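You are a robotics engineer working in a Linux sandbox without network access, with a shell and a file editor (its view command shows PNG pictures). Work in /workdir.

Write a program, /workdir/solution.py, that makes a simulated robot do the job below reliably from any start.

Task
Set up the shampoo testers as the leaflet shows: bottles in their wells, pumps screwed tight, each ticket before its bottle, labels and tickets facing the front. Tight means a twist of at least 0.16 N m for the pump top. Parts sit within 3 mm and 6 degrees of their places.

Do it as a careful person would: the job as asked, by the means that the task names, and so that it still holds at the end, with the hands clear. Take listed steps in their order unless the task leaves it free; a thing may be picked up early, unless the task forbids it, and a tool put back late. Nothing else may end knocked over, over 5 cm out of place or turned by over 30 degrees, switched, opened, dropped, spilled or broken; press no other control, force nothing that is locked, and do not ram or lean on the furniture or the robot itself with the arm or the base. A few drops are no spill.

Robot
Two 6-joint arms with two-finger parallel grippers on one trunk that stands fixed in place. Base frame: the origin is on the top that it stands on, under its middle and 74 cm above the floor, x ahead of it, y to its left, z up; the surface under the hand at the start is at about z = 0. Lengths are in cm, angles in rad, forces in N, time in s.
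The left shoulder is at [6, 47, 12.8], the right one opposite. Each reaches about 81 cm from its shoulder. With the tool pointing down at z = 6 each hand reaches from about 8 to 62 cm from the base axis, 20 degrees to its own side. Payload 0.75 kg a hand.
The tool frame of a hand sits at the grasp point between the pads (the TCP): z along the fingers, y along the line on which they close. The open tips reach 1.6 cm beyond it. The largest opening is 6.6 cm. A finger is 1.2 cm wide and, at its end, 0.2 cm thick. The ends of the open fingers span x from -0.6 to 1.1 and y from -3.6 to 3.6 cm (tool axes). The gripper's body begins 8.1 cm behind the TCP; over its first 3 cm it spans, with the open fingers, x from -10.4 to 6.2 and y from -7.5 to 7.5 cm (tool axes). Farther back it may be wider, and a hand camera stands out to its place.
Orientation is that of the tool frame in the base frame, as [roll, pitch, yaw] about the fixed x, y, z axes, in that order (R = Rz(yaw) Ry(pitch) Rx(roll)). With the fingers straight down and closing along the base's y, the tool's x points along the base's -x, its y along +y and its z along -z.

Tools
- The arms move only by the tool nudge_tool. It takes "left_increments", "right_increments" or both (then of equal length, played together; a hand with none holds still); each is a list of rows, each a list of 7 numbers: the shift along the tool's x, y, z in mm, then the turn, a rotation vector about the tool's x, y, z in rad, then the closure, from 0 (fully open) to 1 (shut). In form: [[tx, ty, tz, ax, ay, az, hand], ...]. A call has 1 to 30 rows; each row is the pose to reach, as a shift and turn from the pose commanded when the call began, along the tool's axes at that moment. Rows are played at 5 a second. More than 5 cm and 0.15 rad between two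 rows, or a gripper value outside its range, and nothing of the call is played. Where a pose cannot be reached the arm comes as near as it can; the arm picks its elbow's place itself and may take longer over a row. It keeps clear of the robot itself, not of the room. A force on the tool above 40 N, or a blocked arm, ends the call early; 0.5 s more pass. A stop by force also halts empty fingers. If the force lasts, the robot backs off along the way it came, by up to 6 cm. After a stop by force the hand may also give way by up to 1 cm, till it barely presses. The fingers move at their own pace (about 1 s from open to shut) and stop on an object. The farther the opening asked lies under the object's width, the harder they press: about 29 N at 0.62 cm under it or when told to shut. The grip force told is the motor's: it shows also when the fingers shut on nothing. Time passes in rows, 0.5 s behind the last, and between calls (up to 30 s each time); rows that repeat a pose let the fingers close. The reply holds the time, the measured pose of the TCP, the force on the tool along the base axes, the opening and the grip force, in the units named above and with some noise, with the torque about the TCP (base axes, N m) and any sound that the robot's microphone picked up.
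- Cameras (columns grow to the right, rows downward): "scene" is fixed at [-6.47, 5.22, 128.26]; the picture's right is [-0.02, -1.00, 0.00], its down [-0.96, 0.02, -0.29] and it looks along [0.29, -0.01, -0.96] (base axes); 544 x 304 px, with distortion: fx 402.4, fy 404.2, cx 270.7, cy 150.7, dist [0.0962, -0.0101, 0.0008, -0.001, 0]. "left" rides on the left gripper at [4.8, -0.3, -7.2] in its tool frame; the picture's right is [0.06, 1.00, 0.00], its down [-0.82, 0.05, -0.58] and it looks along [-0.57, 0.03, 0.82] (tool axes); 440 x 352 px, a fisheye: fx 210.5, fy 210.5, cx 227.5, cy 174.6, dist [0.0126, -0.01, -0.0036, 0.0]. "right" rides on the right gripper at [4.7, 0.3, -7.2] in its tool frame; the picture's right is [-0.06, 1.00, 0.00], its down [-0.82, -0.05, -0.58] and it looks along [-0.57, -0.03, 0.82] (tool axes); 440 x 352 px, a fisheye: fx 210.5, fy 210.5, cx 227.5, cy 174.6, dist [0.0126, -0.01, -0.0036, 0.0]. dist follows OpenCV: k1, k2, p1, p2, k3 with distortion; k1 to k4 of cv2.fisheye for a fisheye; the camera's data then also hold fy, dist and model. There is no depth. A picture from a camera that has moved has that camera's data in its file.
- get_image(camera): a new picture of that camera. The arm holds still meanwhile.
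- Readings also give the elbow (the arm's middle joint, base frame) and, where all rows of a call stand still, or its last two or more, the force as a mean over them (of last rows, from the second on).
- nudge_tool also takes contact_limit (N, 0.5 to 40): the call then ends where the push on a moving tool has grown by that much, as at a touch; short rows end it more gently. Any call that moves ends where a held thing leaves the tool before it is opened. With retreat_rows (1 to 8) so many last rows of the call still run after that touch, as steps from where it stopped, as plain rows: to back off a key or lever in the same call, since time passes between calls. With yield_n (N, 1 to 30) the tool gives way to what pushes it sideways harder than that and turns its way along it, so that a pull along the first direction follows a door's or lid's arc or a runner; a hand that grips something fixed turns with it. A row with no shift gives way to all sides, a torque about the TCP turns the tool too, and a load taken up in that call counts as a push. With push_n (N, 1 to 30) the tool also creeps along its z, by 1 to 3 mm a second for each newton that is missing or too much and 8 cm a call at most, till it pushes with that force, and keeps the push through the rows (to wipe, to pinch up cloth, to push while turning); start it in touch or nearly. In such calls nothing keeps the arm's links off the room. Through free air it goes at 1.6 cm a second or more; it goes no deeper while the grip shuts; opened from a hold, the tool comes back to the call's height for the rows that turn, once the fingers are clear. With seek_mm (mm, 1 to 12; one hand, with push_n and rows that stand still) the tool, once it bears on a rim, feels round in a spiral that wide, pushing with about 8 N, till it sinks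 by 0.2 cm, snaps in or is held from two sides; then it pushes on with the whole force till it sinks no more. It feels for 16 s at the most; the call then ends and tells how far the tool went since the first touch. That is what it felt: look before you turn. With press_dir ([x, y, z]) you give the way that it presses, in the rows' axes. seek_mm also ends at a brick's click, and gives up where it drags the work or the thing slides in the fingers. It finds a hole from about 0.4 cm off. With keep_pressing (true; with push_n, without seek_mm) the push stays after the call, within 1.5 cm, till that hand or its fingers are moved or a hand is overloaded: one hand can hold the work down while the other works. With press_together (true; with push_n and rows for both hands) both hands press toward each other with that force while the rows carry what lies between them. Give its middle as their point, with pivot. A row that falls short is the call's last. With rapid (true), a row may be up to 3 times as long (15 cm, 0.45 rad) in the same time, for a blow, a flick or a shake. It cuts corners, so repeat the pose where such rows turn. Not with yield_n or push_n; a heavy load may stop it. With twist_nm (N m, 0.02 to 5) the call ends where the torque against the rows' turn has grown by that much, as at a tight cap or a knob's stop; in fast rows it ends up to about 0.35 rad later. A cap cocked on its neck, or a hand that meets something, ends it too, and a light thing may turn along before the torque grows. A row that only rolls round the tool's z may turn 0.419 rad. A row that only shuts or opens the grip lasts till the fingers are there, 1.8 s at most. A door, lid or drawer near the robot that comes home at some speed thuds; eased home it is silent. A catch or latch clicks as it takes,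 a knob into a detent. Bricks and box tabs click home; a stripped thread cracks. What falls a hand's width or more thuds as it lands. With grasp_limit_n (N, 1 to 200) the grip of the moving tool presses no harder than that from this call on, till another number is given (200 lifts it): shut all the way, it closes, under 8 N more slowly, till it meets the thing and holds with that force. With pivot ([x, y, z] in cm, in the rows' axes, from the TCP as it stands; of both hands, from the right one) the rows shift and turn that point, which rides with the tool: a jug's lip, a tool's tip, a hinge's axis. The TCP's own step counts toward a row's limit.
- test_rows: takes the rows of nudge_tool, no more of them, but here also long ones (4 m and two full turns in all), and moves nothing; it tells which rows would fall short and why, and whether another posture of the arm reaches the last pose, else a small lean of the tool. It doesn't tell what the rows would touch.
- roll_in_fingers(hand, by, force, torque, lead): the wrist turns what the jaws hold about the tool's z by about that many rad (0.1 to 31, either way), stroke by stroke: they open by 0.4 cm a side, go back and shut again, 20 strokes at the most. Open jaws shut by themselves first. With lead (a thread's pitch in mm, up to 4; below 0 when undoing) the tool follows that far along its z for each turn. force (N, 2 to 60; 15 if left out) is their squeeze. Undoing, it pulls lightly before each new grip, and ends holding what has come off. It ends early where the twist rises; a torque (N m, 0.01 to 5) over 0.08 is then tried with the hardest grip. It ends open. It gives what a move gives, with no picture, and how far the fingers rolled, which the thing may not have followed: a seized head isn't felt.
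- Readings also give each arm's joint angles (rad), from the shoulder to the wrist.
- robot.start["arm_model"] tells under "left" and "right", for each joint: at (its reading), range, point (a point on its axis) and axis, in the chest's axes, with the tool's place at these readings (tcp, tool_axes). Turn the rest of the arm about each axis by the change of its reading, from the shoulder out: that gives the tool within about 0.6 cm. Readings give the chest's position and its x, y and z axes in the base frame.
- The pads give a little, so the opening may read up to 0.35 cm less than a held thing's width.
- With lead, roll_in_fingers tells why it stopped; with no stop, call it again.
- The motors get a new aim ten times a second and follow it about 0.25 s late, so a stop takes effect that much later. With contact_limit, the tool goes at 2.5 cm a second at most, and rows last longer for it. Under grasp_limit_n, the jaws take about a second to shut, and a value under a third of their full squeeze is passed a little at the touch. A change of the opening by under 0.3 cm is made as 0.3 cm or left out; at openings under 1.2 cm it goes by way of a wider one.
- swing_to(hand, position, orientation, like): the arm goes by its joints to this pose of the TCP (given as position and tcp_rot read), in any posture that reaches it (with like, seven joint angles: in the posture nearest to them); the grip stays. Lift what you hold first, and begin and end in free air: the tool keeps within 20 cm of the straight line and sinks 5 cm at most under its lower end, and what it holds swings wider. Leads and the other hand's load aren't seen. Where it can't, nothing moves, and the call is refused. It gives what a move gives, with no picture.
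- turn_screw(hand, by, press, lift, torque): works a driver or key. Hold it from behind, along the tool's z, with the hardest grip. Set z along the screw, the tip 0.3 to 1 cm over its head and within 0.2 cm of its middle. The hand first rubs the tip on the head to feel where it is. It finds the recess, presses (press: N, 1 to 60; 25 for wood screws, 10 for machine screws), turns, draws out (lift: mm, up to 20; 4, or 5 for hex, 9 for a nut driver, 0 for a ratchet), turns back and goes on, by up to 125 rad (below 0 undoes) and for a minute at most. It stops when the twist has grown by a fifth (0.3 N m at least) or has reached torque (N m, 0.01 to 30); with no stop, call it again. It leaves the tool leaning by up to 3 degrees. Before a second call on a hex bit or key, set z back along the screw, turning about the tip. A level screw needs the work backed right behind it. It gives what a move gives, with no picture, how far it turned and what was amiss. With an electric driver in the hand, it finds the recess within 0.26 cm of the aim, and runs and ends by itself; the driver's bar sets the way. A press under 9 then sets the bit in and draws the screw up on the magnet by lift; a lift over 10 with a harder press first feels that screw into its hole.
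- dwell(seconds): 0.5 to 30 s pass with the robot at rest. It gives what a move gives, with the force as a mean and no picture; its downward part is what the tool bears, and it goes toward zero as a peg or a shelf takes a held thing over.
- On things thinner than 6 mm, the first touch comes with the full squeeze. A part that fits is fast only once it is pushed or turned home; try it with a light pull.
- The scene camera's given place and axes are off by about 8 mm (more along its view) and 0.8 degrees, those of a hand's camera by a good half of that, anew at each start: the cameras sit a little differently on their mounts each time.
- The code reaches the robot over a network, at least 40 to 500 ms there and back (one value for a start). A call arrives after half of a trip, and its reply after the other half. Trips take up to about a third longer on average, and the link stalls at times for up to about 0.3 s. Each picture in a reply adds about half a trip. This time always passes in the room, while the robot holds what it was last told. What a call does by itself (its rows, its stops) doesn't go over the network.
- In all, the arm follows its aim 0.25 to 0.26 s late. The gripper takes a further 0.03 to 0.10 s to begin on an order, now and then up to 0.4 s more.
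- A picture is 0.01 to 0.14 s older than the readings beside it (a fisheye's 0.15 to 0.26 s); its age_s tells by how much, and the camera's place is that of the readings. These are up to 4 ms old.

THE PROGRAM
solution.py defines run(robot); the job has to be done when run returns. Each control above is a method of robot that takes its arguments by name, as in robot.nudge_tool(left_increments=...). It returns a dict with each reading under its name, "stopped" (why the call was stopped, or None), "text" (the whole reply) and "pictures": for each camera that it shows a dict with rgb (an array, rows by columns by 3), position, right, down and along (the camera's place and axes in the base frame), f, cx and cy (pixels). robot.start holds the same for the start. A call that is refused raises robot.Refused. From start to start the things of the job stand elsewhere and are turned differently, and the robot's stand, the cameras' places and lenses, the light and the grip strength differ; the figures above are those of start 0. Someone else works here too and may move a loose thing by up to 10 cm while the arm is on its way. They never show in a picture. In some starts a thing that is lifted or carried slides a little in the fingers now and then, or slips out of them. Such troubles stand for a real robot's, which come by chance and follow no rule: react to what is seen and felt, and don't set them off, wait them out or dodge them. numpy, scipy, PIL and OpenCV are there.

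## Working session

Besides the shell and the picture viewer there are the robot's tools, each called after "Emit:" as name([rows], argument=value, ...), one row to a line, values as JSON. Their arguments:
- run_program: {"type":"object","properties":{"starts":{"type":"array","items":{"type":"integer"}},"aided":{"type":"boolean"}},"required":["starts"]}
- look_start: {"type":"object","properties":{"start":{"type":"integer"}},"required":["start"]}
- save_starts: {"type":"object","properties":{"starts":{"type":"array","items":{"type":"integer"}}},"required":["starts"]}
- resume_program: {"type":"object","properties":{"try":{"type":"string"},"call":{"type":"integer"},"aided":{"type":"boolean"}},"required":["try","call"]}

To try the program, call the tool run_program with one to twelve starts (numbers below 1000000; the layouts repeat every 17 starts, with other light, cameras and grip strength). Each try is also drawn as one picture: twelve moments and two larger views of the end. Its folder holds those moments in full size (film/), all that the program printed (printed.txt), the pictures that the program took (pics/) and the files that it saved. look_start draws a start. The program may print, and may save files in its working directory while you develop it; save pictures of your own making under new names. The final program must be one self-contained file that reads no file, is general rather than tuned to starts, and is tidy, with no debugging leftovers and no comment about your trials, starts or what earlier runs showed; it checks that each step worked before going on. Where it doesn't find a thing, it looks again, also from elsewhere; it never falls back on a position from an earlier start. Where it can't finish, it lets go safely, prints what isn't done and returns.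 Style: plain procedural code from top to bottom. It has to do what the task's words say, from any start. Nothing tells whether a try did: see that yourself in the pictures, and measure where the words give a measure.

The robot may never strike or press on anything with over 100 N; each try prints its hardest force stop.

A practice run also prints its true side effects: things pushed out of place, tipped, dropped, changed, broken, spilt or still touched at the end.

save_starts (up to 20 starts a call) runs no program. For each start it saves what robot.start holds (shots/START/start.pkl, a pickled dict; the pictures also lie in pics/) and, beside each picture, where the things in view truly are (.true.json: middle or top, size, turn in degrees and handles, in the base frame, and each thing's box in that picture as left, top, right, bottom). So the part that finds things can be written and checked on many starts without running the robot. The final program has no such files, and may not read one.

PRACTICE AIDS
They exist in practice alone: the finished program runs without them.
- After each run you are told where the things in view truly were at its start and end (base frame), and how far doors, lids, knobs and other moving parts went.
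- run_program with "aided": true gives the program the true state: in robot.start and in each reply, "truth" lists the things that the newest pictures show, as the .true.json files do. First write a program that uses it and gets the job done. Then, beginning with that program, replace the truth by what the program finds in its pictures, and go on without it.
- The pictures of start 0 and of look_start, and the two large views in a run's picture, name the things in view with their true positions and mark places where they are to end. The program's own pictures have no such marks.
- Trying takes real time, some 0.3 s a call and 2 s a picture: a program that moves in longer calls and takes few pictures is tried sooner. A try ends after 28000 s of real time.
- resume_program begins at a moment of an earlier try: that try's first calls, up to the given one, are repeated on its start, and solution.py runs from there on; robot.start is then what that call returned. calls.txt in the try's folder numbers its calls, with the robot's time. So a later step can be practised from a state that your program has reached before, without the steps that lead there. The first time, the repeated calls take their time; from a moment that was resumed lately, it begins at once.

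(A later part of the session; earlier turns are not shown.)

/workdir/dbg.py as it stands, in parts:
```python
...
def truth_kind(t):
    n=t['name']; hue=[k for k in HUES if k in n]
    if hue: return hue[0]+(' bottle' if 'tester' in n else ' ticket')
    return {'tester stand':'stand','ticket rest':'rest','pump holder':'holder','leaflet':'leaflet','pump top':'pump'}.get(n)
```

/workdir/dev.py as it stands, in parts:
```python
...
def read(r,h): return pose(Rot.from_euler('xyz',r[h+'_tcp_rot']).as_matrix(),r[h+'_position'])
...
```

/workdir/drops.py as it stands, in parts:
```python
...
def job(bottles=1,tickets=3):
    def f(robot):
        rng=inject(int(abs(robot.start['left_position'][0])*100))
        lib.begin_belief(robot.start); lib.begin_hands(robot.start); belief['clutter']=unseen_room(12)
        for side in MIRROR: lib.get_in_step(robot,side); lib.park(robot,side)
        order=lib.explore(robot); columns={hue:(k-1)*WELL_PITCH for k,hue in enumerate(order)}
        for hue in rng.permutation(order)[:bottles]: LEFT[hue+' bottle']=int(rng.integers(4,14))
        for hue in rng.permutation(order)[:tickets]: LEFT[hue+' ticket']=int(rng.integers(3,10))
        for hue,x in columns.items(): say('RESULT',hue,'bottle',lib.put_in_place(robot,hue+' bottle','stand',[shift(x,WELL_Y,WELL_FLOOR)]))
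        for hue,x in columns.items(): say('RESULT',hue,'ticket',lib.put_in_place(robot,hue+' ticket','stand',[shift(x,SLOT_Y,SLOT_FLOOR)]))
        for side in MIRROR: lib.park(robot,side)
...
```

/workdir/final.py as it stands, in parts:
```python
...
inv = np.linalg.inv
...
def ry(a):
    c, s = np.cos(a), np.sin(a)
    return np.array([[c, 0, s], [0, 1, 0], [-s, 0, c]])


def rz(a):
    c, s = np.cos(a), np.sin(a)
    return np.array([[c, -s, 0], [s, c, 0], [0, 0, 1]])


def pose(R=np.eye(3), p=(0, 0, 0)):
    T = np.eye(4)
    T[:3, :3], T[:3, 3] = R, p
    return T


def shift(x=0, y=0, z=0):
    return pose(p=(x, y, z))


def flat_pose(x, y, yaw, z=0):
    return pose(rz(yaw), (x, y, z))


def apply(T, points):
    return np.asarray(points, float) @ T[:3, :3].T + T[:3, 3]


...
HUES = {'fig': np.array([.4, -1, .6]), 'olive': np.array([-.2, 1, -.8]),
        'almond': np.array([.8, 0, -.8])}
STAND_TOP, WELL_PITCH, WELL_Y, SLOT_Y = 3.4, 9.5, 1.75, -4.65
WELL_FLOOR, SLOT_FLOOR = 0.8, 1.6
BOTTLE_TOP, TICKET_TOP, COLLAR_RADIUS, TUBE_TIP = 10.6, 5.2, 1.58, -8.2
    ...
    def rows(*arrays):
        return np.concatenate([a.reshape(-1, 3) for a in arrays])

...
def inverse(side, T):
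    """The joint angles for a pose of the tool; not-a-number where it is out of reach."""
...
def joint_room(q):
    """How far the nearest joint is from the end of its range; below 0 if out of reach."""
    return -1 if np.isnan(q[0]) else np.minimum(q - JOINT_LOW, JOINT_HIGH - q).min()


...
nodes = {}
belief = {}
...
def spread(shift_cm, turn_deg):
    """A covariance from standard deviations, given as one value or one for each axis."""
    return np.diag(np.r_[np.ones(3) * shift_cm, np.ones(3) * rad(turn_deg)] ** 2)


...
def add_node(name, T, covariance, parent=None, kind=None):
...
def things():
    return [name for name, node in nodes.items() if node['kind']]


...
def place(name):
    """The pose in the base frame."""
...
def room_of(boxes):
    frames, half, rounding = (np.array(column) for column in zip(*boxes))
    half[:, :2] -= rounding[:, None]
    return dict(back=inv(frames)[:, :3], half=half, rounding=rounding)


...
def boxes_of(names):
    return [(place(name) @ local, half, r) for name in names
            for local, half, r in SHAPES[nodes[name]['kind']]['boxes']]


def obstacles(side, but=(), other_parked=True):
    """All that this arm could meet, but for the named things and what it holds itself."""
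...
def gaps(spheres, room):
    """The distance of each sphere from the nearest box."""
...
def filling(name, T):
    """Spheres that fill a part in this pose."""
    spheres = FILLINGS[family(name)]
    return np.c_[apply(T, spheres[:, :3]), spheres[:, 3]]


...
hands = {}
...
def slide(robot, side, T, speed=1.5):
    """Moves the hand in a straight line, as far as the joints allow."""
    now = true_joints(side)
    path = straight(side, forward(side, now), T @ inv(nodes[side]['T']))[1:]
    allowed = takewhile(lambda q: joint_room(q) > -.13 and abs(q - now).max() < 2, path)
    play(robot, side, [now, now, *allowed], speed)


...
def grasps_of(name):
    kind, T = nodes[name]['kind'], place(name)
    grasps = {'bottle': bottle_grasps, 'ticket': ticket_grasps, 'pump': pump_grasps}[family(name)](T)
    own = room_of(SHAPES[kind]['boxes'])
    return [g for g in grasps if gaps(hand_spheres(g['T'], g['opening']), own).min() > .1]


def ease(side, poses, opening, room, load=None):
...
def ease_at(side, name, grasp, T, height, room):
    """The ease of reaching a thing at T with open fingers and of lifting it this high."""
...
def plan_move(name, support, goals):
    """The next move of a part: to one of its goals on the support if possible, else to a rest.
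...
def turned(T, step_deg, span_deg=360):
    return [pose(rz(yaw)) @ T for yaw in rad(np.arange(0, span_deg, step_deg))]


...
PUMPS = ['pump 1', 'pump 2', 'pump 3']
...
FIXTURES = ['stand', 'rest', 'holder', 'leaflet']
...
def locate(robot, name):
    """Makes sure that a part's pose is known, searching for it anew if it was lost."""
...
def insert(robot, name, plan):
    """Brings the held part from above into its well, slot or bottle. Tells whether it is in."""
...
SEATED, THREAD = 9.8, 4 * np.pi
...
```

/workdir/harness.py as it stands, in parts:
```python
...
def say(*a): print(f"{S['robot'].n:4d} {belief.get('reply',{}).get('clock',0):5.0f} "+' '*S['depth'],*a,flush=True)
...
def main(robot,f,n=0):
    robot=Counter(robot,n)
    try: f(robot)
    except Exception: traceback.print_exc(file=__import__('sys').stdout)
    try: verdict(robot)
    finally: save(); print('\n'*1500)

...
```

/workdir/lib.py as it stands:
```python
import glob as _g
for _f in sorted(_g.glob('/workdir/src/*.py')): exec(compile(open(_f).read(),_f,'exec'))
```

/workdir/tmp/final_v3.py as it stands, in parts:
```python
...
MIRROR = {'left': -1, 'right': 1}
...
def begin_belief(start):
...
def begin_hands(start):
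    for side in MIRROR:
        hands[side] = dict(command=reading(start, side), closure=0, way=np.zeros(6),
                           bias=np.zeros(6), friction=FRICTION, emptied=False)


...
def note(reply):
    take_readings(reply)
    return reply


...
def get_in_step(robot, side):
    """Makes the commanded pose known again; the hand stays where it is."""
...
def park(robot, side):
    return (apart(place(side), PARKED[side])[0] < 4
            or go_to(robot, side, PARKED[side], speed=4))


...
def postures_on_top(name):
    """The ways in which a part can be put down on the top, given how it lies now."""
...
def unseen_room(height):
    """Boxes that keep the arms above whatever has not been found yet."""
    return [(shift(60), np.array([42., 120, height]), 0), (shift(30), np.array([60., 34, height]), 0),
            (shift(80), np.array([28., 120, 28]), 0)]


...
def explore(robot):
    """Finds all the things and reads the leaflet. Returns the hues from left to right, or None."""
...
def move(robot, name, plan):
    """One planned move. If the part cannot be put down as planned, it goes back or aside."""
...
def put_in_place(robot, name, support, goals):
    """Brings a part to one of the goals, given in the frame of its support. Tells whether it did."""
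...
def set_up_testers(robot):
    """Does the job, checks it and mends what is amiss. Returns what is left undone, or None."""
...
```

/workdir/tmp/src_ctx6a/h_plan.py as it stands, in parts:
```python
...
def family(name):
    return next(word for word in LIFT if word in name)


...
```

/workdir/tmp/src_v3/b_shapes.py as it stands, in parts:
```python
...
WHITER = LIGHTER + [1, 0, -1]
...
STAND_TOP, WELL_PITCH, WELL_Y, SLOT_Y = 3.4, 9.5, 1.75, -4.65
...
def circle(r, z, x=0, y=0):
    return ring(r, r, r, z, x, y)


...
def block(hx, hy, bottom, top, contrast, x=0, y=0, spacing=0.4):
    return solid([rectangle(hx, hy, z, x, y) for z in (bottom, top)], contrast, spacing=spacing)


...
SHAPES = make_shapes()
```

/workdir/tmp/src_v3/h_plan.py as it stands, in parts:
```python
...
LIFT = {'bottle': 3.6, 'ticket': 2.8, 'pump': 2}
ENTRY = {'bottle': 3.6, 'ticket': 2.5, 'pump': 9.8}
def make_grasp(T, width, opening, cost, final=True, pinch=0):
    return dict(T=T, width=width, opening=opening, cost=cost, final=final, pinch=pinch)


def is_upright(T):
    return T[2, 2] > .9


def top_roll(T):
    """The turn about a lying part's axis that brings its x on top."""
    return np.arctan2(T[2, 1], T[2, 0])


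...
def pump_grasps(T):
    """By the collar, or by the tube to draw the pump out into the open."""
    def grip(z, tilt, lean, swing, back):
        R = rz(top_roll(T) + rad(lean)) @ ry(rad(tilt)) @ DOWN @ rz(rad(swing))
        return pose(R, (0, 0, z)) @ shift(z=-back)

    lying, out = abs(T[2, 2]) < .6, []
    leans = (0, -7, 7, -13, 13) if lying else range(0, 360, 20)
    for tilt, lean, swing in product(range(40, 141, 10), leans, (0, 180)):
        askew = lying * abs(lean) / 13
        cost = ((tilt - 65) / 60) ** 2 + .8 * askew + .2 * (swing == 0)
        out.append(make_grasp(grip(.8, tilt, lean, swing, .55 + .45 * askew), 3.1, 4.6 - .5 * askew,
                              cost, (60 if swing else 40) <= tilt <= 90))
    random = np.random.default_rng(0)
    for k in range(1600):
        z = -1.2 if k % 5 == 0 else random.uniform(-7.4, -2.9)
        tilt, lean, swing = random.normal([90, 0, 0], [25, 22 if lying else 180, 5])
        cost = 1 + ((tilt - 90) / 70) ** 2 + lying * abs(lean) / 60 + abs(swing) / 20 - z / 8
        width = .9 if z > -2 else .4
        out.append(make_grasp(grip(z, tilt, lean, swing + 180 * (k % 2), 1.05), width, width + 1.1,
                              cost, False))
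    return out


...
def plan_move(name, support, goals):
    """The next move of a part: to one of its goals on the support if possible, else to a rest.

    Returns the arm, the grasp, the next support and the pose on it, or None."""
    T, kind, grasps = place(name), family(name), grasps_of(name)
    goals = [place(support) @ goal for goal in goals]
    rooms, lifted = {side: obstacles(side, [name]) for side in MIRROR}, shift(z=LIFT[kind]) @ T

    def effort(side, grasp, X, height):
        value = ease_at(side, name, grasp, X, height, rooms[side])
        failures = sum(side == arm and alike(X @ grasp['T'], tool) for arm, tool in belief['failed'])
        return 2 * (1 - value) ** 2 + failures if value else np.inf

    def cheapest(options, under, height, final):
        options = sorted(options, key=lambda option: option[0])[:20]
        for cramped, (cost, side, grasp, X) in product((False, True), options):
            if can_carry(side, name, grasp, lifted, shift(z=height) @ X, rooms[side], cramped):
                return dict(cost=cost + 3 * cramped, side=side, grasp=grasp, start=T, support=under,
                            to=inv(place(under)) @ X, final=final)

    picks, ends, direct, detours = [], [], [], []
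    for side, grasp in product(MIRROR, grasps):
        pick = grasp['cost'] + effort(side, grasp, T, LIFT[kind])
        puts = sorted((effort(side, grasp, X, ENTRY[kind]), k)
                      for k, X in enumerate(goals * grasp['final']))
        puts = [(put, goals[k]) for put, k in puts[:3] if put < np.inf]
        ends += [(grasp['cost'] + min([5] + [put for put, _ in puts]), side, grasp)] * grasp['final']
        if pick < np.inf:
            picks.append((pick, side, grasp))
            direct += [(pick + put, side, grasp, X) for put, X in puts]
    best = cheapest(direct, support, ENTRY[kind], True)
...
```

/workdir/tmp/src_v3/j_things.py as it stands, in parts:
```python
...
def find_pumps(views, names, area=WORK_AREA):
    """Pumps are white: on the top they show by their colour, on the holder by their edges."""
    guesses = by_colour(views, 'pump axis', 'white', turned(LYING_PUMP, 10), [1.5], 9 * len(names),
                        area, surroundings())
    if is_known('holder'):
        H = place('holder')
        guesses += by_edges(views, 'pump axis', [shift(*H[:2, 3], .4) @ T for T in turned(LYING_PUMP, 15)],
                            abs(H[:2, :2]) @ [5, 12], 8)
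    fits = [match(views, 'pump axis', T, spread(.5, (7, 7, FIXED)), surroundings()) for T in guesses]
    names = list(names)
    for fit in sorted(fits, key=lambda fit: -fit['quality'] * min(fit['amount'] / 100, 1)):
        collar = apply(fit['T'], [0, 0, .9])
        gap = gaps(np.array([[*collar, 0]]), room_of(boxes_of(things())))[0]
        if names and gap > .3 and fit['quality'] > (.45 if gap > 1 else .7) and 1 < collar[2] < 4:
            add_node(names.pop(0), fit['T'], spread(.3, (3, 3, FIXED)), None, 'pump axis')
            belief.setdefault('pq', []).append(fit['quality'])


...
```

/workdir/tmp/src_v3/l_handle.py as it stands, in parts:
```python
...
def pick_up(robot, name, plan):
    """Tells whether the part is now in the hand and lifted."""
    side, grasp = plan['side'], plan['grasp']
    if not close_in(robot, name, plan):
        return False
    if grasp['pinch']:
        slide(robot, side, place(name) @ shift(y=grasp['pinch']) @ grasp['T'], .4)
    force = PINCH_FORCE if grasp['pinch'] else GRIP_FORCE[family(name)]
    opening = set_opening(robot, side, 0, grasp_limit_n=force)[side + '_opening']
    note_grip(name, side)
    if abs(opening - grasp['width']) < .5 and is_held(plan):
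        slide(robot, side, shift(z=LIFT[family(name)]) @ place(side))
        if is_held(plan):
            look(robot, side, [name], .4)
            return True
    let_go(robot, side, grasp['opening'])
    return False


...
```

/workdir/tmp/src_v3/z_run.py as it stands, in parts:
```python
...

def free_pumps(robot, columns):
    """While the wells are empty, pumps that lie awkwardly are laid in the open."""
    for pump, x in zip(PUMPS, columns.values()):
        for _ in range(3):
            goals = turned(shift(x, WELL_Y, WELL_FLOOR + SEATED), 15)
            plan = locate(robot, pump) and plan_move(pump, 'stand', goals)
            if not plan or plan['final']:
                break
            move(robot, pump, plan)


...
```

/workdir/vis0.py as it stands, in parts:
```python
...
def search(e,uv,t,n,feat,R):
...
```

```bash
cd /workdir && cat > mc.py <<'E'
"""dev: planner on random pump landings. mc.py from to [mode]"""
import sys,glob,re,pickle,time
sys.path.insert(0,'/workdir')
from multiprocessing import Pool
import lib
from lib import *
np.set_printoptions(precision=1,suppress=True,linewidth=180)
FIRST={}
for d in sorted(glob.glob('runs/0[56]*_start*')):
    cps=sorted(glob.glob(d+'/cp_plan*.pkl'),key=lambda p:int(re.search(r'cp_plan(\d+)',p)[1]))
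    if cps: FIRST[int(d.split('start')[1])%17]=cps[0]
def load(path):
    n,a,b,c,extra=pickle.load(open(path,'rb')); nodes.clear(); nodes.update(a); belief.clear(); belief.update(b); hands.clear(); hands.update(c); return extra
def lying(x,y,yaw,side,z=0):
    return flat_pose(x,y,yaw,z)@pose(ry(-np.pi/2)@rz(np.pi/2-side*1.87),(0,0,COLLAR_RADIUS))
def setup(seed):
    rng=np.random.default_rng(seed); L=sorted(FIRST)[seed%len(FIRST)]; load(FIRST[L]); name='pump 1'
    room=obstacles('left',[name]); H=place('holder')
    while True:
        r,a=rng.uniform(0,34),rng.uniform(0,7); x,y=H[:2,3]+r*np.array([np.cos(a),np.sin(a)])
        yaw,side=rng.uniform(0,7),rng.choice([-1,1])
        for z in (0,.41):
            T=lying(x,y,yaw,side,z); on=abs(apply(inv(H)@T,[0,0,.9])[:2])<[4,11.4]
            if on.all()==bool(z) and 5<x<56 and y>-42 and gaps(filling(name,T),room).min()>-.02:
                add_node(name,T,spread(.1,1),None,'pump'); return L,name
def brief(x):
    if x is None: return 'NONE'
    return f"{x['side'][0]}w{x['grasp']['width']:.1f}c{x['cost']:.1f}"+('' if x['final'] else '>')
def one(seed):
    t=time.time(); L,name=setup(seed); T=place(name); out=[]
    near=sorted((gaps(filling(name,T),room_of(boxes_of([n]))).min().round(1),n) for n in things() if n!=name)[:2]
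    for k,p in enumerate(PUMPS):
        for _ in range(3):
            plan=lib.plan_move(p,'stand',turned(shift((k-1)*9.5,WELL_Y,WELL_FLOOR+SEATED),15))
            if not plan or plan['final']: out+=['none']*(not plan); break
            out+=[brief(plan)]*(p==name); add_node(p,plan['to'],spread(.1,1),None,'pump')
    for k,h in enumerate(HUES): add_node(h+' bottle',shift((k-1)*9.5,WELL_Y,WELL_FLOOR),spread(.1,1),'stand',h+' bottle')
    done=set()
    for h in HUES:
        for p in [p for p in PUMPS if p not in done]:
            for _ in range(5):
                plan=lib.plan_move(p,h+' bottle',turned(shift(z=SEATED),15)); out+=[brief(plan)]*(p==name or not plan)
                if not plan: break
                add_node(p,plan['to'],spread(.1,1),plan['support'],'pump')
                if plan['final']: done.add(p); break
            if p in done: break
    return f"{'OK  ' if len(done)==3 else 'FAIL'} {seed} L{L} {T[:2,3]} yaw{np.degrees(np.arctan2(T[1,2],T[0,2])):.0f} {[(float(g),n) for g,n in near]} {' '.join(out)} {time.time()-t:.0f}s"
if __name__=='__main__':
    seeds=eval(sys.argv[1])
    with Pool(2) as P:
        for r in P.imap_unordered(one,seeds): print(r,flush=True)
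E
python -c "
import mc; print(len(mc.FIRST)); from mc import *
L,n=setup(0); print(place(n), filling(n,place(n))[:,2:].T)
load(FIRST[8]); print(filling('pump 2',place('pump 2'))[:,2:].T)"
(OMP_NUM_THREADS=1 python mc.py 'range(0,170)' > tmp/mc.out 2>&1)
```

```text
17
[[  0.1   0.2  -1.   20. ]
 [ -0.3  -0.9  -0.3 -39.6]
 [ -1.    0.3   0.    1.6]
 [  0.    0.    0.    1. ]] [[1.6 1.6 1.6 1.6 1.6 1.6 1.6 1.6 1.6 1.6 1.6 0.8]
 [0.2 0.2 0.2 0.2 0.2 0.2 0.2 0.2 0.5 1.6 1.1 0.3]]
[[1.8 1.8 1.8 1.7 1.7 1.7 1.7 1.7 1.6 1.6 1.6 0.7]
 [0.2 0.2 0.2 0.2 0.2 0.2 0.2 0.2 0.5 1.6 1.1 0.3]]
Still running in the background as job /tmp/bash_jobs.1000/0d864e6203af (pid 15794).
```

```bash
cd /workdir && wc -l tmp/mc.out; grep -c OK tmp/mc.out; grep -v '^OK' tmp/mc.out | cut -c1-200
```

```text
93 tmp/mc.out
92
FAIL 93 L8 [ 11.2 -33.5] yaw4 [(19.1, 'holder'), (27.3, 'rest')] none NONE NONE NONE 22s
```

```bash
cd /workdir && sed -n 1,158p src/d_belief.py; grep -n "holder" src/b_shapes.py; sed -n '/^def holder_shape/,/^$/p' src/b_shapes.py
```

```text
# ---------------------------------------------------------------- what the robot believes
# Hands, cameras and things form a tree of poses, kept up to date by one Kalman filter. It also
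# learns how far the joints' readings and the cameras' mounts are off.

nodes = {}
belief = {}
FIXED = 1e-4


def spread(shift_cm, turn_deg):
    """A covariance from standard deviations, given as one value or one for each axis."""
    return np.diag(np.r_[np.ones(3) * shift_cm, np.ones(3) * rad(turn_deg)] ** 2)


def loose_on_top(name_or_pose, shift_cm, turn_deg):
    """The covariance, in its own frame, of a thing that may slide and turn on a level top."""
    T = place(name_or_pose) if isinstance(name_or_pose, str) else name_or_pose
    A = adjoint(pose(T[:3, :3].T))
    return A @ spread((shift_cm, shift_cm, FIXED), (FIXED, FIXED, turn_deg)) @ A.T


def add_node(name, T, covariance, parent=None, kind=None):
    if name not in nodes:
        first = len(belief['P'])
        belief['P'] = np.pad(belief['P'], (0, 6))
        nodes[name] = dict(slot=slice(first, first + 6))
    node, P = nodes[name], belief['P']
    node.update(T=T, parent=parent, kind=kind)
    P[node['slot']], P[:, node['slot']] = 0, 0
    P[node['slot'], node['slot']] = covariance


def forget(name):
    if name in nodes:
        nodes[name]['kind'] = None


def things():
    return [name for name, node in nodes.items() if node['kind']]


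def true_joints(side):
    node = nodes[side + ' arm']
    return node['read'] + node['offsets']


def place(name):
    """The pose in the base frame."""
    if name is None:
        return np.eye(4)
    node = nodes[name]
    if 'offsets' in node:
        return forward(node['side'], true_joints(node['side']))
    return place(node['parent']) @ node['T']


def relative(name, to):
    return inv(place(to)) @ place(name)


def sensitivity(name):
    """How the pose in the base frame follows each number of the filter."""
    if name is None:
        return np.zeros((6, len(belief['P'])))
    node = nodes[name]
    S = sensitivity(node['parent'])
    if 'offsets' in node:
        _, axes, points = links(node['side'], true_joints(node['side']))
        S[:, node['slot']] = np.c_[np.cross(points, axes), axes].T
    else:
        S[:, node['slot']] = adjoint(place(name))
    return S


def relative_sensitivity(name, to):
    return inv(adjoint(place(name))) @ (sensitivity(name) - sensitivity(to))


def uncertainty(name, to=None):
    B = relative_sensitivity(name, to)
    return B @ belief['P'] @ B.T + 1e-12 * np.eye(6)


def loosen(name, covariance):
    slot = nodes[name]['slot']
    belief['P'][slot, slot] += covariance


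def attach(name, parent, covariance):
    """From now on the thing moves with this parent."""
    node, F = nodes[name], np.eye(len(belief['P']))
    F[node['slot']] = relative_sensitivity(name, parent)
    node.update(T=relative(name, parent), parent=parent)
    belief['P'] = F @ belief['P'] @ F.T
    loosen(name, covariance)


def accept(name, to, T, covariance):
    """Takes in a better pose T of one node in the frame of another, with its covariance."""
    B, before = relative_sensitivity(name, to), uncertainty(name, to)
    gain = belief['P'] @ B.T @ inv(before)
    for _ in range(3):
        change = gain @ pose_step(inv(relative(name, to)) @ T)
        for node in nodes.values():
            if 'offsets' in node:
                node['offsets'] = node['offsets'] + change[node['slot']]
            else:
                node['T'] = node['T'] @ step_pose(change[node['slot']])
    P = belief['P'] - gain @ (before - covariance) @ gain.T
    belief['P'] = (P + P.T) / 2


HAND_PLAY = spread(0.05, 0.12)


def reading(reply, side):
    R = Rotation.from_euler('xyz', reply[side + '_tcp_rot']).as_matrix()
    return pose(R, reply[side + '_position'])


def take_readings(reply):
    """Notes where the hands are now; a hand's own small play is new after a longer move."""
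    belief['reply'] = reply
    for side in MIRROR:
        arm, hand, P = nodes[side + ' arm'], nodes[side], belief['P']
        before = place(side)
        joints = inverse(side, reading(reply, side))
        if np.isnan(joints[0]):
            joints = np.delete(reply[side + '_joint angles'], 2)
        arm.update(read=joints, opening=reply[side + '_opening'])
        distance, angle = apart(before, place(side))
        keep = 0.95 * np.exp(-distance / 8 - angle / 0.4)
        hand['T'] = step_pose(keep * pose_step(hand['T']))
        P[hand['slot']] *= keep
        P[:, hand['slot']] *= keep
        loosen(side, (1 - keep ** 2) * HAND_PLAY)


def camera_pose(picture):
    axes = np.array([picture['right'], picture['down'], picture['along']]).T
    return pose(Rotation.from_matrix(axes).as_matrix(), picture['position'])


def begin_belief(start):
    nodes.clear()
    belief.update(P=np.zeros((0, 0)), clutter=[], failed=[], screwed={}, tight=set(), fallen=set(),
                  random=np.random.default_rng(0))
    add_node('scene camera', camera_pose(start['pictures']['scene']), spread((.8, .8, 1.5), .8))
    for side in MIRROR:
        add_node(side + ' arm', None, np.diag(rad([.8, .5, .6, 2.2, 1.8, 2.6]) ** 2))
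        nodes[side + ' arm'].update(side=side, offsets=np.zeros(6),
                                    read=np.delete(start[side + '_joint angles'], 2))
        add_node(side, np.eye(4), HAND_PLAY, side + ' arm')
        mount = inv(reading(start, side)) @ camera_pose(start['pictures'][side])
        add_node(side + ' camera', mount, spread((.3, .3, .7), .4), side)
    take_readings(start)
114:        'holder': shape(
```

```bash
cd /workdir && wc -l tmp/mc.out; grep -c OK tmp/mc.out; grep -v '^OK' tmp/mc.out | cut -c1-200; sed -n 108,125p src/b_shapes.py; grep -i none tmp/mc.out | grep OK | cut -c1-200
```

```text
134 tmp/mc.out
133
FAIL 93 L8 [ 11.2 -33.5] yaw4 [(19.1, 'holder'), (27.3, 'rest')] none NONE NONE NONE 22s
            [block(14.5, 6.2, 0, STAND_TOP, DARKER)]
            + [marking(rectangle(2.36, 2.36, STAND_TOP, k * WELL_PITCH, WELL_Y), DARKER)
               for k in places]
            + [marking(rectangle(3.16, .24, STAND_TOP, k * WELL_PITCH, SLOT_Y), DARKER)
               for k in places]),
        'rest': shape([block(12, 1.97, 0, 2.2, HUES['almond'])]),
        'holder': shape(
            [block(4, 11.4, 0, .4, WHITER), block(2.2, 11.4, 9.4, 9.8, WHITER)]
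            + [block(2.2, .2, .4, 9.4, WHITER, y=y) for y in (-11.2, 11.2)]
            + [marking(circle(.6, 9.8, y=k * 7.55), DARKER) for k in places]),
        'leaflet': shape([solid([rectangle(21, 15, z, y=15) for z in (-.2, 0)], WHITER,
                                LEAFLET_FACE, spacing=1)])}
    shapes['leaflet']['boxes'] += [(shift(0, 2.7, 6), np.array([21, 7, 6]), 0)]
    axis = [solid([circle(.13, TUBE_TIP), circle(.22, -8.05), circle(.22, -1.9)], WHITER),
            solid([circle(.22, -2.05), circle(.36, -1.89), circle(.48, -1.6), circle(.48, .05)], WHITER),
            solid([circle(COLLAR_RADIUS, 0), circle(COLLAR_RADIUS, 1.8), circle(1.48, 1.9)], WHITER),
            solid([circle(1.15, 2.24), circle(1.15, 3.13), circle(.95, 3.3)], WHITER)]
    nozzle = [solid([ring(.33, .33, .15, z, n=3) for z in (1, 2.9)], WHITER,
```

```bash
cd /workdir && awk '{t=$NF; sub("s","",t); print t, $0}' tmp/mc.out | sort -n -r | head -8 | cut -c1-200; wc -l tmp/mc.out; ps aux | grep mc.py | head -4
```

```text
150 OK   120 L1 [ 38.1 -11.9] yaw79 [(0.6, 'holder'), (1.7, 'stand')] rw3.1c2.5 150s
102 OK   34 L0 [ 39.7 -24.4] yaw-83 [(0.0, 'holder'), (1.0, 'stand')] rw0.4c3.5> rw3.1c1.5 102s
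70 OK   109 L7 [ 43.3 -10. ] yaw121 [(3.9, 'holder'), (10.5, 'pump 2')] rw3.1c3.3> lw3.1c2.3 70s
64 OK   95 L10 [ 53.2 -19.5] yaw-13 [(12.1, 'holder'), (15.2, 'leaflet')] rw3.1c3.6> lw3.1c2.5 64s
63 OK   75 L7 [ 42.8 -30. ] yaw-168 [(14.1, 'pump 2'), (20.6, 'holder')] rw3.1c3.5> lw3.1c2.4 63s
62 OK   111 L9 [31.4 -0.5] yaw23 [(0.2, 'holder'), (0.2, 'pump 2')] lw0.9c3.6> rw3.1c2.8> lw3.1c1.7 62s
61 OK   41 L7 [ 46.2 -28.5] yaw-129 [(14.9, 'pump 2'), (17.7, 'leaflet')] rw3.1c3.5> lw3.1c2.3 61s
58 OK   9 L9 [31.6 -5.2] yaw153 [(0.0, 'holder'), (2.7, 'pump 3')] rw0.4c7.8> rw3.1c2.8> lw3.1c1.7 58s
134 tmp/mc.out
agent    16390  0.0  0.0   4320  2664 ?        S    16:57   0:00 grep mc.py
```

```bash
cd /workdir && kill -- -$(cat /tmp/bash_jobs.1000/0d864e6203af/pid); python - <<'E'
d={int(l.split()[1]) for l in open('tmp/mc.out')}; print([k for k in range(140) if k not in d])
E
cat > tmp/q2.py <<'E'
import sys,faulthandler; sys.path.insert(0,'/workdir'); faulthandler.dump_traceback_later(100,repeat=True)
import mc
print(mc.one(int(sys.argv[1])))
E
```

```text
[134, 135, 136, 137, 138, 139]
```

```bash
cd /workdir && (OMP_NUM_THREADS=1 timeout 110 python tmp/q2.py 134 2>&1 | head -20) & cd /workdir; OMP_NUM_THREADS=1 timeout 110 python tmp/q2.py 135 2>&1 | head -20; wait; tail -3 tmp/mc.out | cut -c1-150; ls -la --time-style=full-iso tmp/mc.out
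```

```text
OK   135 L16 [37.5 -3.6] yaw-176 [(0.4, 'holder'), (1.0, 'stand')] lw0.4c3.8> lw3.1c1.5 23s
Timeout (0:01:40)!
Thread 0x00007f2762d64780 (most recent call first):
  File "/workdir/src/f_room.py", line 79 in sphere_gap
  File "/workdir/src/f_room.py", line 92 in clearance
  File "/workdir/src/f_room.py", line 111 in path_is_clear
  File "/workdir/src/f_room.py", line 182 in find_path
  File "/workdir/src/h_plan.py", line 162 in can_carry
  File "/workdir/src/h_plan.py", line 196 in cheapest
  File "/workdir/src/h_plan.py", line 225 in plan_move
  File "/workdir/mc.py", line 34 in one
  File "/workdir/tmp/q2.py", line 3 in <module>
OK   131 L12 [ 34.9 -26.8] yaw178 [(0.0, 'holder'), (7.8, 'stand')] rw0.4c3.8> rw3.1c1.5 22s
OK   132 L13 [ 41.3 -18.5] yaw119 [(0.0, 'holder'), (8.5, 'pump 3')] rw0.9c2.5> rw3.1c2.1 28s
OK   133 L14 [ 28.5 -32.8] yaw134 [(0.0, 'holder'), (10.4, 'pump 2')] rw0.4c2.6> rw3.1c1.5 20s
-rw-r--r-- 1 agent agent 11739 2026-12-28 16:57:14.232012549 +0000 tmp/mc.out
```

```bash
cd /workdir && grep -n "LIFT\[" src/*.py | cut -c1-150; grep -n "^STAND_TOP\|^WELL_PITCH\|^REST_PITCH\|^COLLAR\|^TUBE" src/*.py; python - <<'E'
import re
def sub(p,a,b,n=1):
    s=open(p).read(); assert s.count(a)>=1,(p,a); open(p,'w').write(s.replace(a,b))
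sub('src/h_plan.py','''def top_roll(T):''','''def lift_of(name):
    """How high a part is lifted before it is carried off; a hanging pump has to clear its hole."""
    return ENTRY['pump'] if 'pump' in name and is_upright(place(name)) else LIFT[family(name)]


def top_roll(T):''')
sub('src/h_plan.py',"shift(z=LIFT[kind]) @ T\n","shift(z=lift_of(name)) @ T\n")
sub('src/h_plan.py',"pick = grasp['cost'] + effort(side, grasp, T, LIFT[kind])","pick = grasp['cost'] + effort(side, grasp, T, lift_of(name))")
sub('src/l_handle.py',"slide(robot, side, shift(z=LIFT[family(name)]) @ place(side))","slide(robot, side, shift(z=lift_of(name)) @ place(side))")
sub('src/j_things.py','''                            abs(H[:2, :2]) @ [5, 12], 8)
''','''                            abs(H[:2, :2]) @ [5, 12], 8)
        guesses += [H @ shift(0, k * HOLDER_PITCH, HOLDER_TOP) for k in (-1, 0, 1)]
''')
sub('src/j_things.py','''        if names and gap > .3 and fit['quality'] > (.45 if gap > 1 else .7) and 1 < collar[2] < 4:
''','''        plausible = gap > .3 and (1 < collar[2] < 4 or is_upright(fit['T']))
        if names and plausible and fit['quality'] > (.45 if gap > 1 else .7):
''')
sub('src/b_shapes.py',"block(2.2, 11.4, 9.4, 9.8, WHITER)","block(2.2, 11.4, 9.4, HOLDER_TOP, WHITER)")
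sub('src/b_shapes.py',"circle(.6, 9.8, y=k * 7.55)","circle(.6, HOLDER_TOP, y=k * HOLDER_PITCH)")
sub('src/z_run.py','''def free_pumps(robot, columns):
    """While the wells are empty, pumps that lie awkwardly are laid in the open."""
    for pump, x in zip(PUMPS, columns.values()):
        for _ in range(3):
            goals = turned(shift(x, WELL_Y, WELL_FLOOR + SEATED), 15)
            plan = locate(robot, pump) and plan_move(pump, 'stand', goals)
''','''def is_in_the_way(pump):
    """Whether it lies on the stand or over the tickets."""
    zones = [(place(name) @ local @ shift(z=2 * half[2]), half, r)
             for name in filter(is_known, FIXTURES[:2]) for local, half, r in SHAPES[name]['boxes']]
    return gaps(filling(pump, place(pump)) * [1, 1, 1, 0], room_of(zones)).min() < 0


def free_pumps(robot, columns):
    """While the wells are empty, pumps that lie awkwardly or in the way are laid in the open."""
    for pump, x in zip(PUMPS, columns.values()):
        for _ in range(3):
            goals = turned(shift(x, WELL_Y, WELL_FLOOR + SEATED), 15)
            plan = locate(robot, pump) and plan_move(pump, 'stand', [] if is_in_the_way(pump) else goals)
''')
E
sed -n 1,22p src/b_shapes.py; python -c "
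from lib import *" 
```

```text
src/h_plan.py:186:    rooms, lifted = {side: obstacles(side, [name]) for side in MIRROR}, shift(z=LIFT[kind]) @ T
src/h_plan.py:202:        pick = grasp['cost'] + effort(side, grasp, T, LIFT[kind])
src/h_plan.py:218:        firsts = [(pick + effort(side, grasp, X, LIFT[kind]), side, grasp) for pick, side, grasp in picks]
src/h_plan.py:221:            second = min([8] + [end + effort(side, grasp, X, LIFT[kind]) for end, side, grasp in ends])
src/h_plan.py:225:    detour = cheapest(detours, under, LIFT[kind], False)
src/l_handle.py:86:        slide(robot, side, shift(z=LIFT[family(name)]) @ place(side))
src/l_handle.py:192:               for height in ((ENTRY[kind] + 2, ENTRY[kind]) if support else (LIFT[kind],))):
src/l_handle.py:196:            not is_upright(plan['to']) or line_up(robot, name, plan, LIFT[kind] - .4)):
src/b_shapes.py:13:STAND_TOP, WELL_PITCH, WELL_Y, SLOT_Y = 3.4, 9.5, 1.75, -4.65
src/b_shapes.py:16:REST_PITCH, REST_FLOOR = 7.5, 0.5
src/m_screw.py:7:COLLAR_GRIP, OVER_NOZZLE = 2.1, 3.8


# ---------------------------------------------------------------- shapes (cm)
# A shape is a set of convex solids and of outlines marked on their faces. Each edge carries
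# the change of colour that is met on crossing it inwards. The front of a thing is its -y.

LIGHTER = np.ones(3) / 3
DARKER = -LIGHTER
WHITER = LIGHTER + [1, 0, -1]
HUES = {'fig': np.array([.4, -1, .6]), 'olive': np.array([-.2, 1, -.8]),
        'almond': np.array([.8, 0, -.8])}

STAND_TOP, WELL_PITCH, WELL_Y, SLOT_Y = 3.4, 9.5, 1.75, -4.65
WELL_FLOOR, SLOT_FLOOR = 0.8, 1.6
BOTTLE_TOP, TICKET_TOP, COLLAR_RADIUS, TUBE_TIP = 10.6, 5.2, 1.58, -8.2
REST_PITCH, REST_FLOOR = 7.5, 0.5


def ring(hx, hy, r, z, x=0, y=0, n=6):
    """Corners of a level rectangle of these half sizes, rounded with the radius r."""
    angle = (np.arange(4)[:, None] + (np.arange(n) + .5) / n).ravel() * np.pi / 2
    sx, sy = np.repeat([1, -1, -1, 1], n), np.repeat([1, 1, -1, -1], n)Traceback (most recent call last):
  File "<string>", line 2, in <module>
    from lib import *
  File "/workdir/lib.py", line 2, in <module>
    for _f in sorted(_g.glob('/workdir/src/*.py')): exec(compile(open(_f).read(),_f,'exec'))
                                                    ~~~~^^^^^^^^^^^^^^^^^^^^^^^^^^^^^^^^^^^^
  File "/workdir/src/b_shapes.py", line 146, in <module>
    SHAPES = make_shapes()
  File "/workdir/src/b_shapes.py", line 115, in make_shapes
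    [block(4, 11.4, 0, .4, WHITER), block(2.2, 11.4, 9.4, HOLDER_TOP, WHITER)]
                                                          ^^^^^^^^^^
NameError: name 'HOLDER_TOP' is not defined
```

```bash
cd /workdir && sed -i 's/^REST_PITCH, REST_FLOOR = 7.5, 0.5$/REST_PITCH, REST_FLOOR = 7.5, 0.5\nHOLDER_PITCH, HOLDER_TOP = 7.55, 9.8/' src/b_shapes.py && cat > scr.py <<'E'
"""dev only: the robot first stages pumps on the stand / in the holder, then begins afresh"""
import lib, harness, drops, pickle
from lib import *
from harness import say, S
def on_stand(robot,pump,rng):
    keep=lib.resting_places
    def places(name,room):
        X=[place('stand')@flat_pose(rng.uniform(-11,11),rng.uniform(-4,4),rng.uniform(0,7),STAND_TOP+.5)@postures_on_top(name)[0] for _ in range(60)]
        others=room_of(boxes_of([n for n in things() if n not in (name,'stand')]))
        return None,[x for x in X if gaps(filling(name,x),others).min()>2.5]
    lib.resting_places=places
    plan=lib.locate(robot,pump) and lib.plan_move(pump,'stand',[])
    lib.resting_places=keep
    if plan: lib.move(robot,pump,plan); lib.locate(robot,pump)
def truth(robot):
    robot.get_image(camera='scene'); B=inv(place('stand'))
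    for t in robot.truth:
        if harness.truth_kind(t)=='pump': say('TRUE pump',np.array(t['centre']),'in stand',apply(B,np.array(t['centre'])),'tilt',t['tilt'],'yaw',t['yaw'])
def job(robot):
    rng=np.random.default_rng(int(abs(robot.start['left_position'][0])*100))
    lib.begin_belief(robot.start); lib.begin_hands(robot.start); belief['clutter']=unseen_room(12)
    for side in MIRROR: lib.get_in_step(robot,side); lib.park(robot,side)
    lib.explore(robot)
    on_stand(robot,PUMPS[0],rng)
    say('STAGE holder',lib.put_in_place(robot,PUMPS[1],'holder',turned(shift(z=HOLDER_TOP),15)))
    if rng.uniform()<.5: on_stand(robot,PUMPS[2],rng)
    for side in MIRROR: lib.park(robot,side)
    truth(robot); afresh(robot)
def afresh(robot):
    say('AFRESH')
    lib.begin_belief(robot.start); note(robot.dwell(seconds=.5)); lib.begin_hands(belief['reply']); belief['clutter']=unseen_room(12)
    say('RESULT',lib.set_up_testers(robot))
    for side in MIRROR: lib.park(robot,side)
E
cat > solution.py <<'E'
import sys; sys.path.insert(0,'/workdir')
import harness, lib, scr
def run(robot):
    harness.main(robot, scr.job)
E
python - <<'E'
import mc,lib,time
from mc import *
for L in (0,3,8):
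  for mode in ('holder','stand'):
    load(FIRST[L]); name='pump 1'; t=time.time()
    print([lib.is_in_the_way(p) for p in PUMPS],end=' ')
    add_node(name,place('holder')@flat_pose(0,7.55,1.,9.8) if mode=='holder' else place('stand')@lying(2,1,.5,1,3.4),spread(.1,1),None,'pump')
    print(L,mode,lib.is_in_the_way(name),brief(lib.plan_move(name,'stand',[] if lib.is_in_the_way(name) else turned(shift(0,WELL_Y,WELL_FLOOR+SEATED),15))),round(time.time()-t))
E
```

```text
[np.False_, np.False_, np.False_] 0 holder False NONE 3
[np.False_, np.False_, np.False_] 0 stand True rw3.1c6.9> 16
[np.False_, np.False_, np.False_] 3 holder False lw0.4c11.6> 4
[np.False_, np.False_, np.False_] 3 stand True rw3.1c6.9> 13
[np.False_, np.False_, np.False_] 8 holder False rw0.4c3.2> 4
[np.False_, np.False_, np.False_] 8 stand True lw3.1c7.1> 14
```

```bash
cd /workdir && python - <<'E'
import mc,lib,time
from mc import *
np.set_printoptions(precision=2)
for L in (0,3,8):
    load(FIRST[L]); name='pump 1'; t=time.time()
    add_node(name,place('holder')@flat_pose(0,7.55,1.,9.8),spread(.1,1),None,'pump')
    T=place(name); gr=[g for g in grasps_of(name) if g['width']>3]; print(L,T[:3,3],len(gr))
    for side in MIRROR:
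        room=obstacles(side,[name]); rows={}
        for g in gr:
            at=T@g['T']; tilt=round(np.degrees(np.arccos(-at[2,2])))
            a=ease(side,[at],g['opening'],room)>0; b=ease_at(side,name,g,T,.1,room)>0; c=ease_at(side,name,g,T,9.8,room)>0
            rows.setdefault(tilt,[]).append([1,joint_room(inverse(side,at))>.04,a,b,c])
        print(side,{k:np.sum(v,0).tolist() for k,v in rows.items() if k<=100})
E
```

```text
0 [ 31.99 -23.91   9.8 ] 342
left {40: [26, 0, 0, 0, 0], 50: [28, 0, 0, 0, 0], 60: [26, 2, 0, 0, 0], 70: [28, 2, 0, 0, 0], 80: [36, 4, 0, 0, 0], 90: [36, 4, 0, 0, 0], 100: [36, 0, 0, 0, 0]}
right {40: [26, 23, 0, 0, 0], 50: [28, 21, 0, 0, 0], 60: [26, 20, 0, 0, 0], 70: [28, 18, 0, 0, 0], 80: [36, 19, 0, 0, 0], 90: [36, 13, 0, 0, 0], 100: [36, 13, 0, 0, 0]}
3 [ 17.32 -20.46   9.8 ] 340
left {40: [26, 4, 0, 0, 0], 50: [26, 6, 0, 0, 0], 60: [26, 4, 0, 0, 0], 70: [28, 8, 0, 0, 0], 80: [36, 8, 0, 0, 0], 90: [36, 8, 0, 0, 0], 100: [36, 6, 0, 0, 0]}
right {40: [26, 22, 0, 0, 0], 50: [26, 21, 0, 0, 0], 60: [26, 20, 0, 0, 0], 70: [28, 16, 0, 0, 0], 80: [36, 18, 0, 0, 0], 90: [36, 12, 0, 0, 0], 100: [36, 8, 0, 0, 0]}
8 [ 30.13 -13.58   9.8 ] 342
left {40: [28, 5, 0, 0, 0], 50: [24, 8, 0, 0, 0], 60: [28, 10, 0, 0, 0], 70: [28, 10, 0, 0, 0], 80: [36, 12, 0, 0, 0], 90: [36, 10, 0, 0, 0], 100: [36, 7, 0, 0, 0]}
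right {40: [28, 21, 0, 0, 0], 50: [24, 14, 0, 0, 0], 60: [28, 18, 0, 0, 0], 70: [28, 18, 0, 0, 0], 80: [36, 18, 0, 0, 0], 90: [36, 17, 0, 0, 0], 100: [36, 12, 0, 0, 0]}
```

```bash
cd /workdir && python - <<'E'
p='src/h_plan.py'; s=open(p).read()
a='''        out.append(make_grasp(grip(.8, tilt, lean, swing, .55 + .45 * askew), 3.1, 4.6 - .5 * askew,
                              cost, (60 if swing else 40) <= tilt <= 90))
'''
b='''        G = grip(1.35 if is_upright(T) else .8, tilt, lean, swing, .55 + .45 * askew)
        out.append(make_grasp(G, 3.1, 4.6 - .5 * askew, cost, (60 if swing else 40) <= tilt <= 90))
'''
assert a in s; open(p,'w').write(s.replace(a,b))
E
python - <<'E'
import mc,lib,time
from mc import *
for L in range(0,17,2):
    load(FIRST[L]); name='pump 1'; t=time.time(); out=[]
    for y in (-7.55,0,7.55):
        add_node(name,place('holder')@flat_pose(0,y,L+y,9.8),spread(.1,1),None,'pump')
        out.append(brief(lib.plan_move(name,'stand',turned(shift(y*9.5/7.55,WELL_Y,WELL_FLOOR+SEATED),15))))
    print(L,out,round(time.time()-t))
E
```

```text
0 ['rw3.1c0.7', 'rw3.1c0.8', 'rw3.1c0.7'] 10
2 ['rw3.1c0.7', 'lw3.1c0.7', 'rw3.1c0.7'] 11
4 ['rw3.1c0.7', 'rw3.1c0.8', 'rw3.1c0.7'] 10
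6 ['rw3.1c0.7', 'lw3.1c0.8', 'rw3.1c0.7'] 10
8 ['rw3.1c0.7', 'rw3.1c0.7', 'rw3.1c0.7'] 10
10 ['rw3.1c0.7', 'lw3.1c0.7', 'lw3.1c0.7'] 8
12 ['rw3.1c0.7', 'rw3.1c1.0', 'rw3.1c0.7'] 10
14 ['rw3.1c0.8', 'rw3.1c0.8', 'rw3.1c0.7'] 10
16 ['rw3.1c0.7', 'lw3.1c0.8', 'rw3.1c0.8'] 10
```

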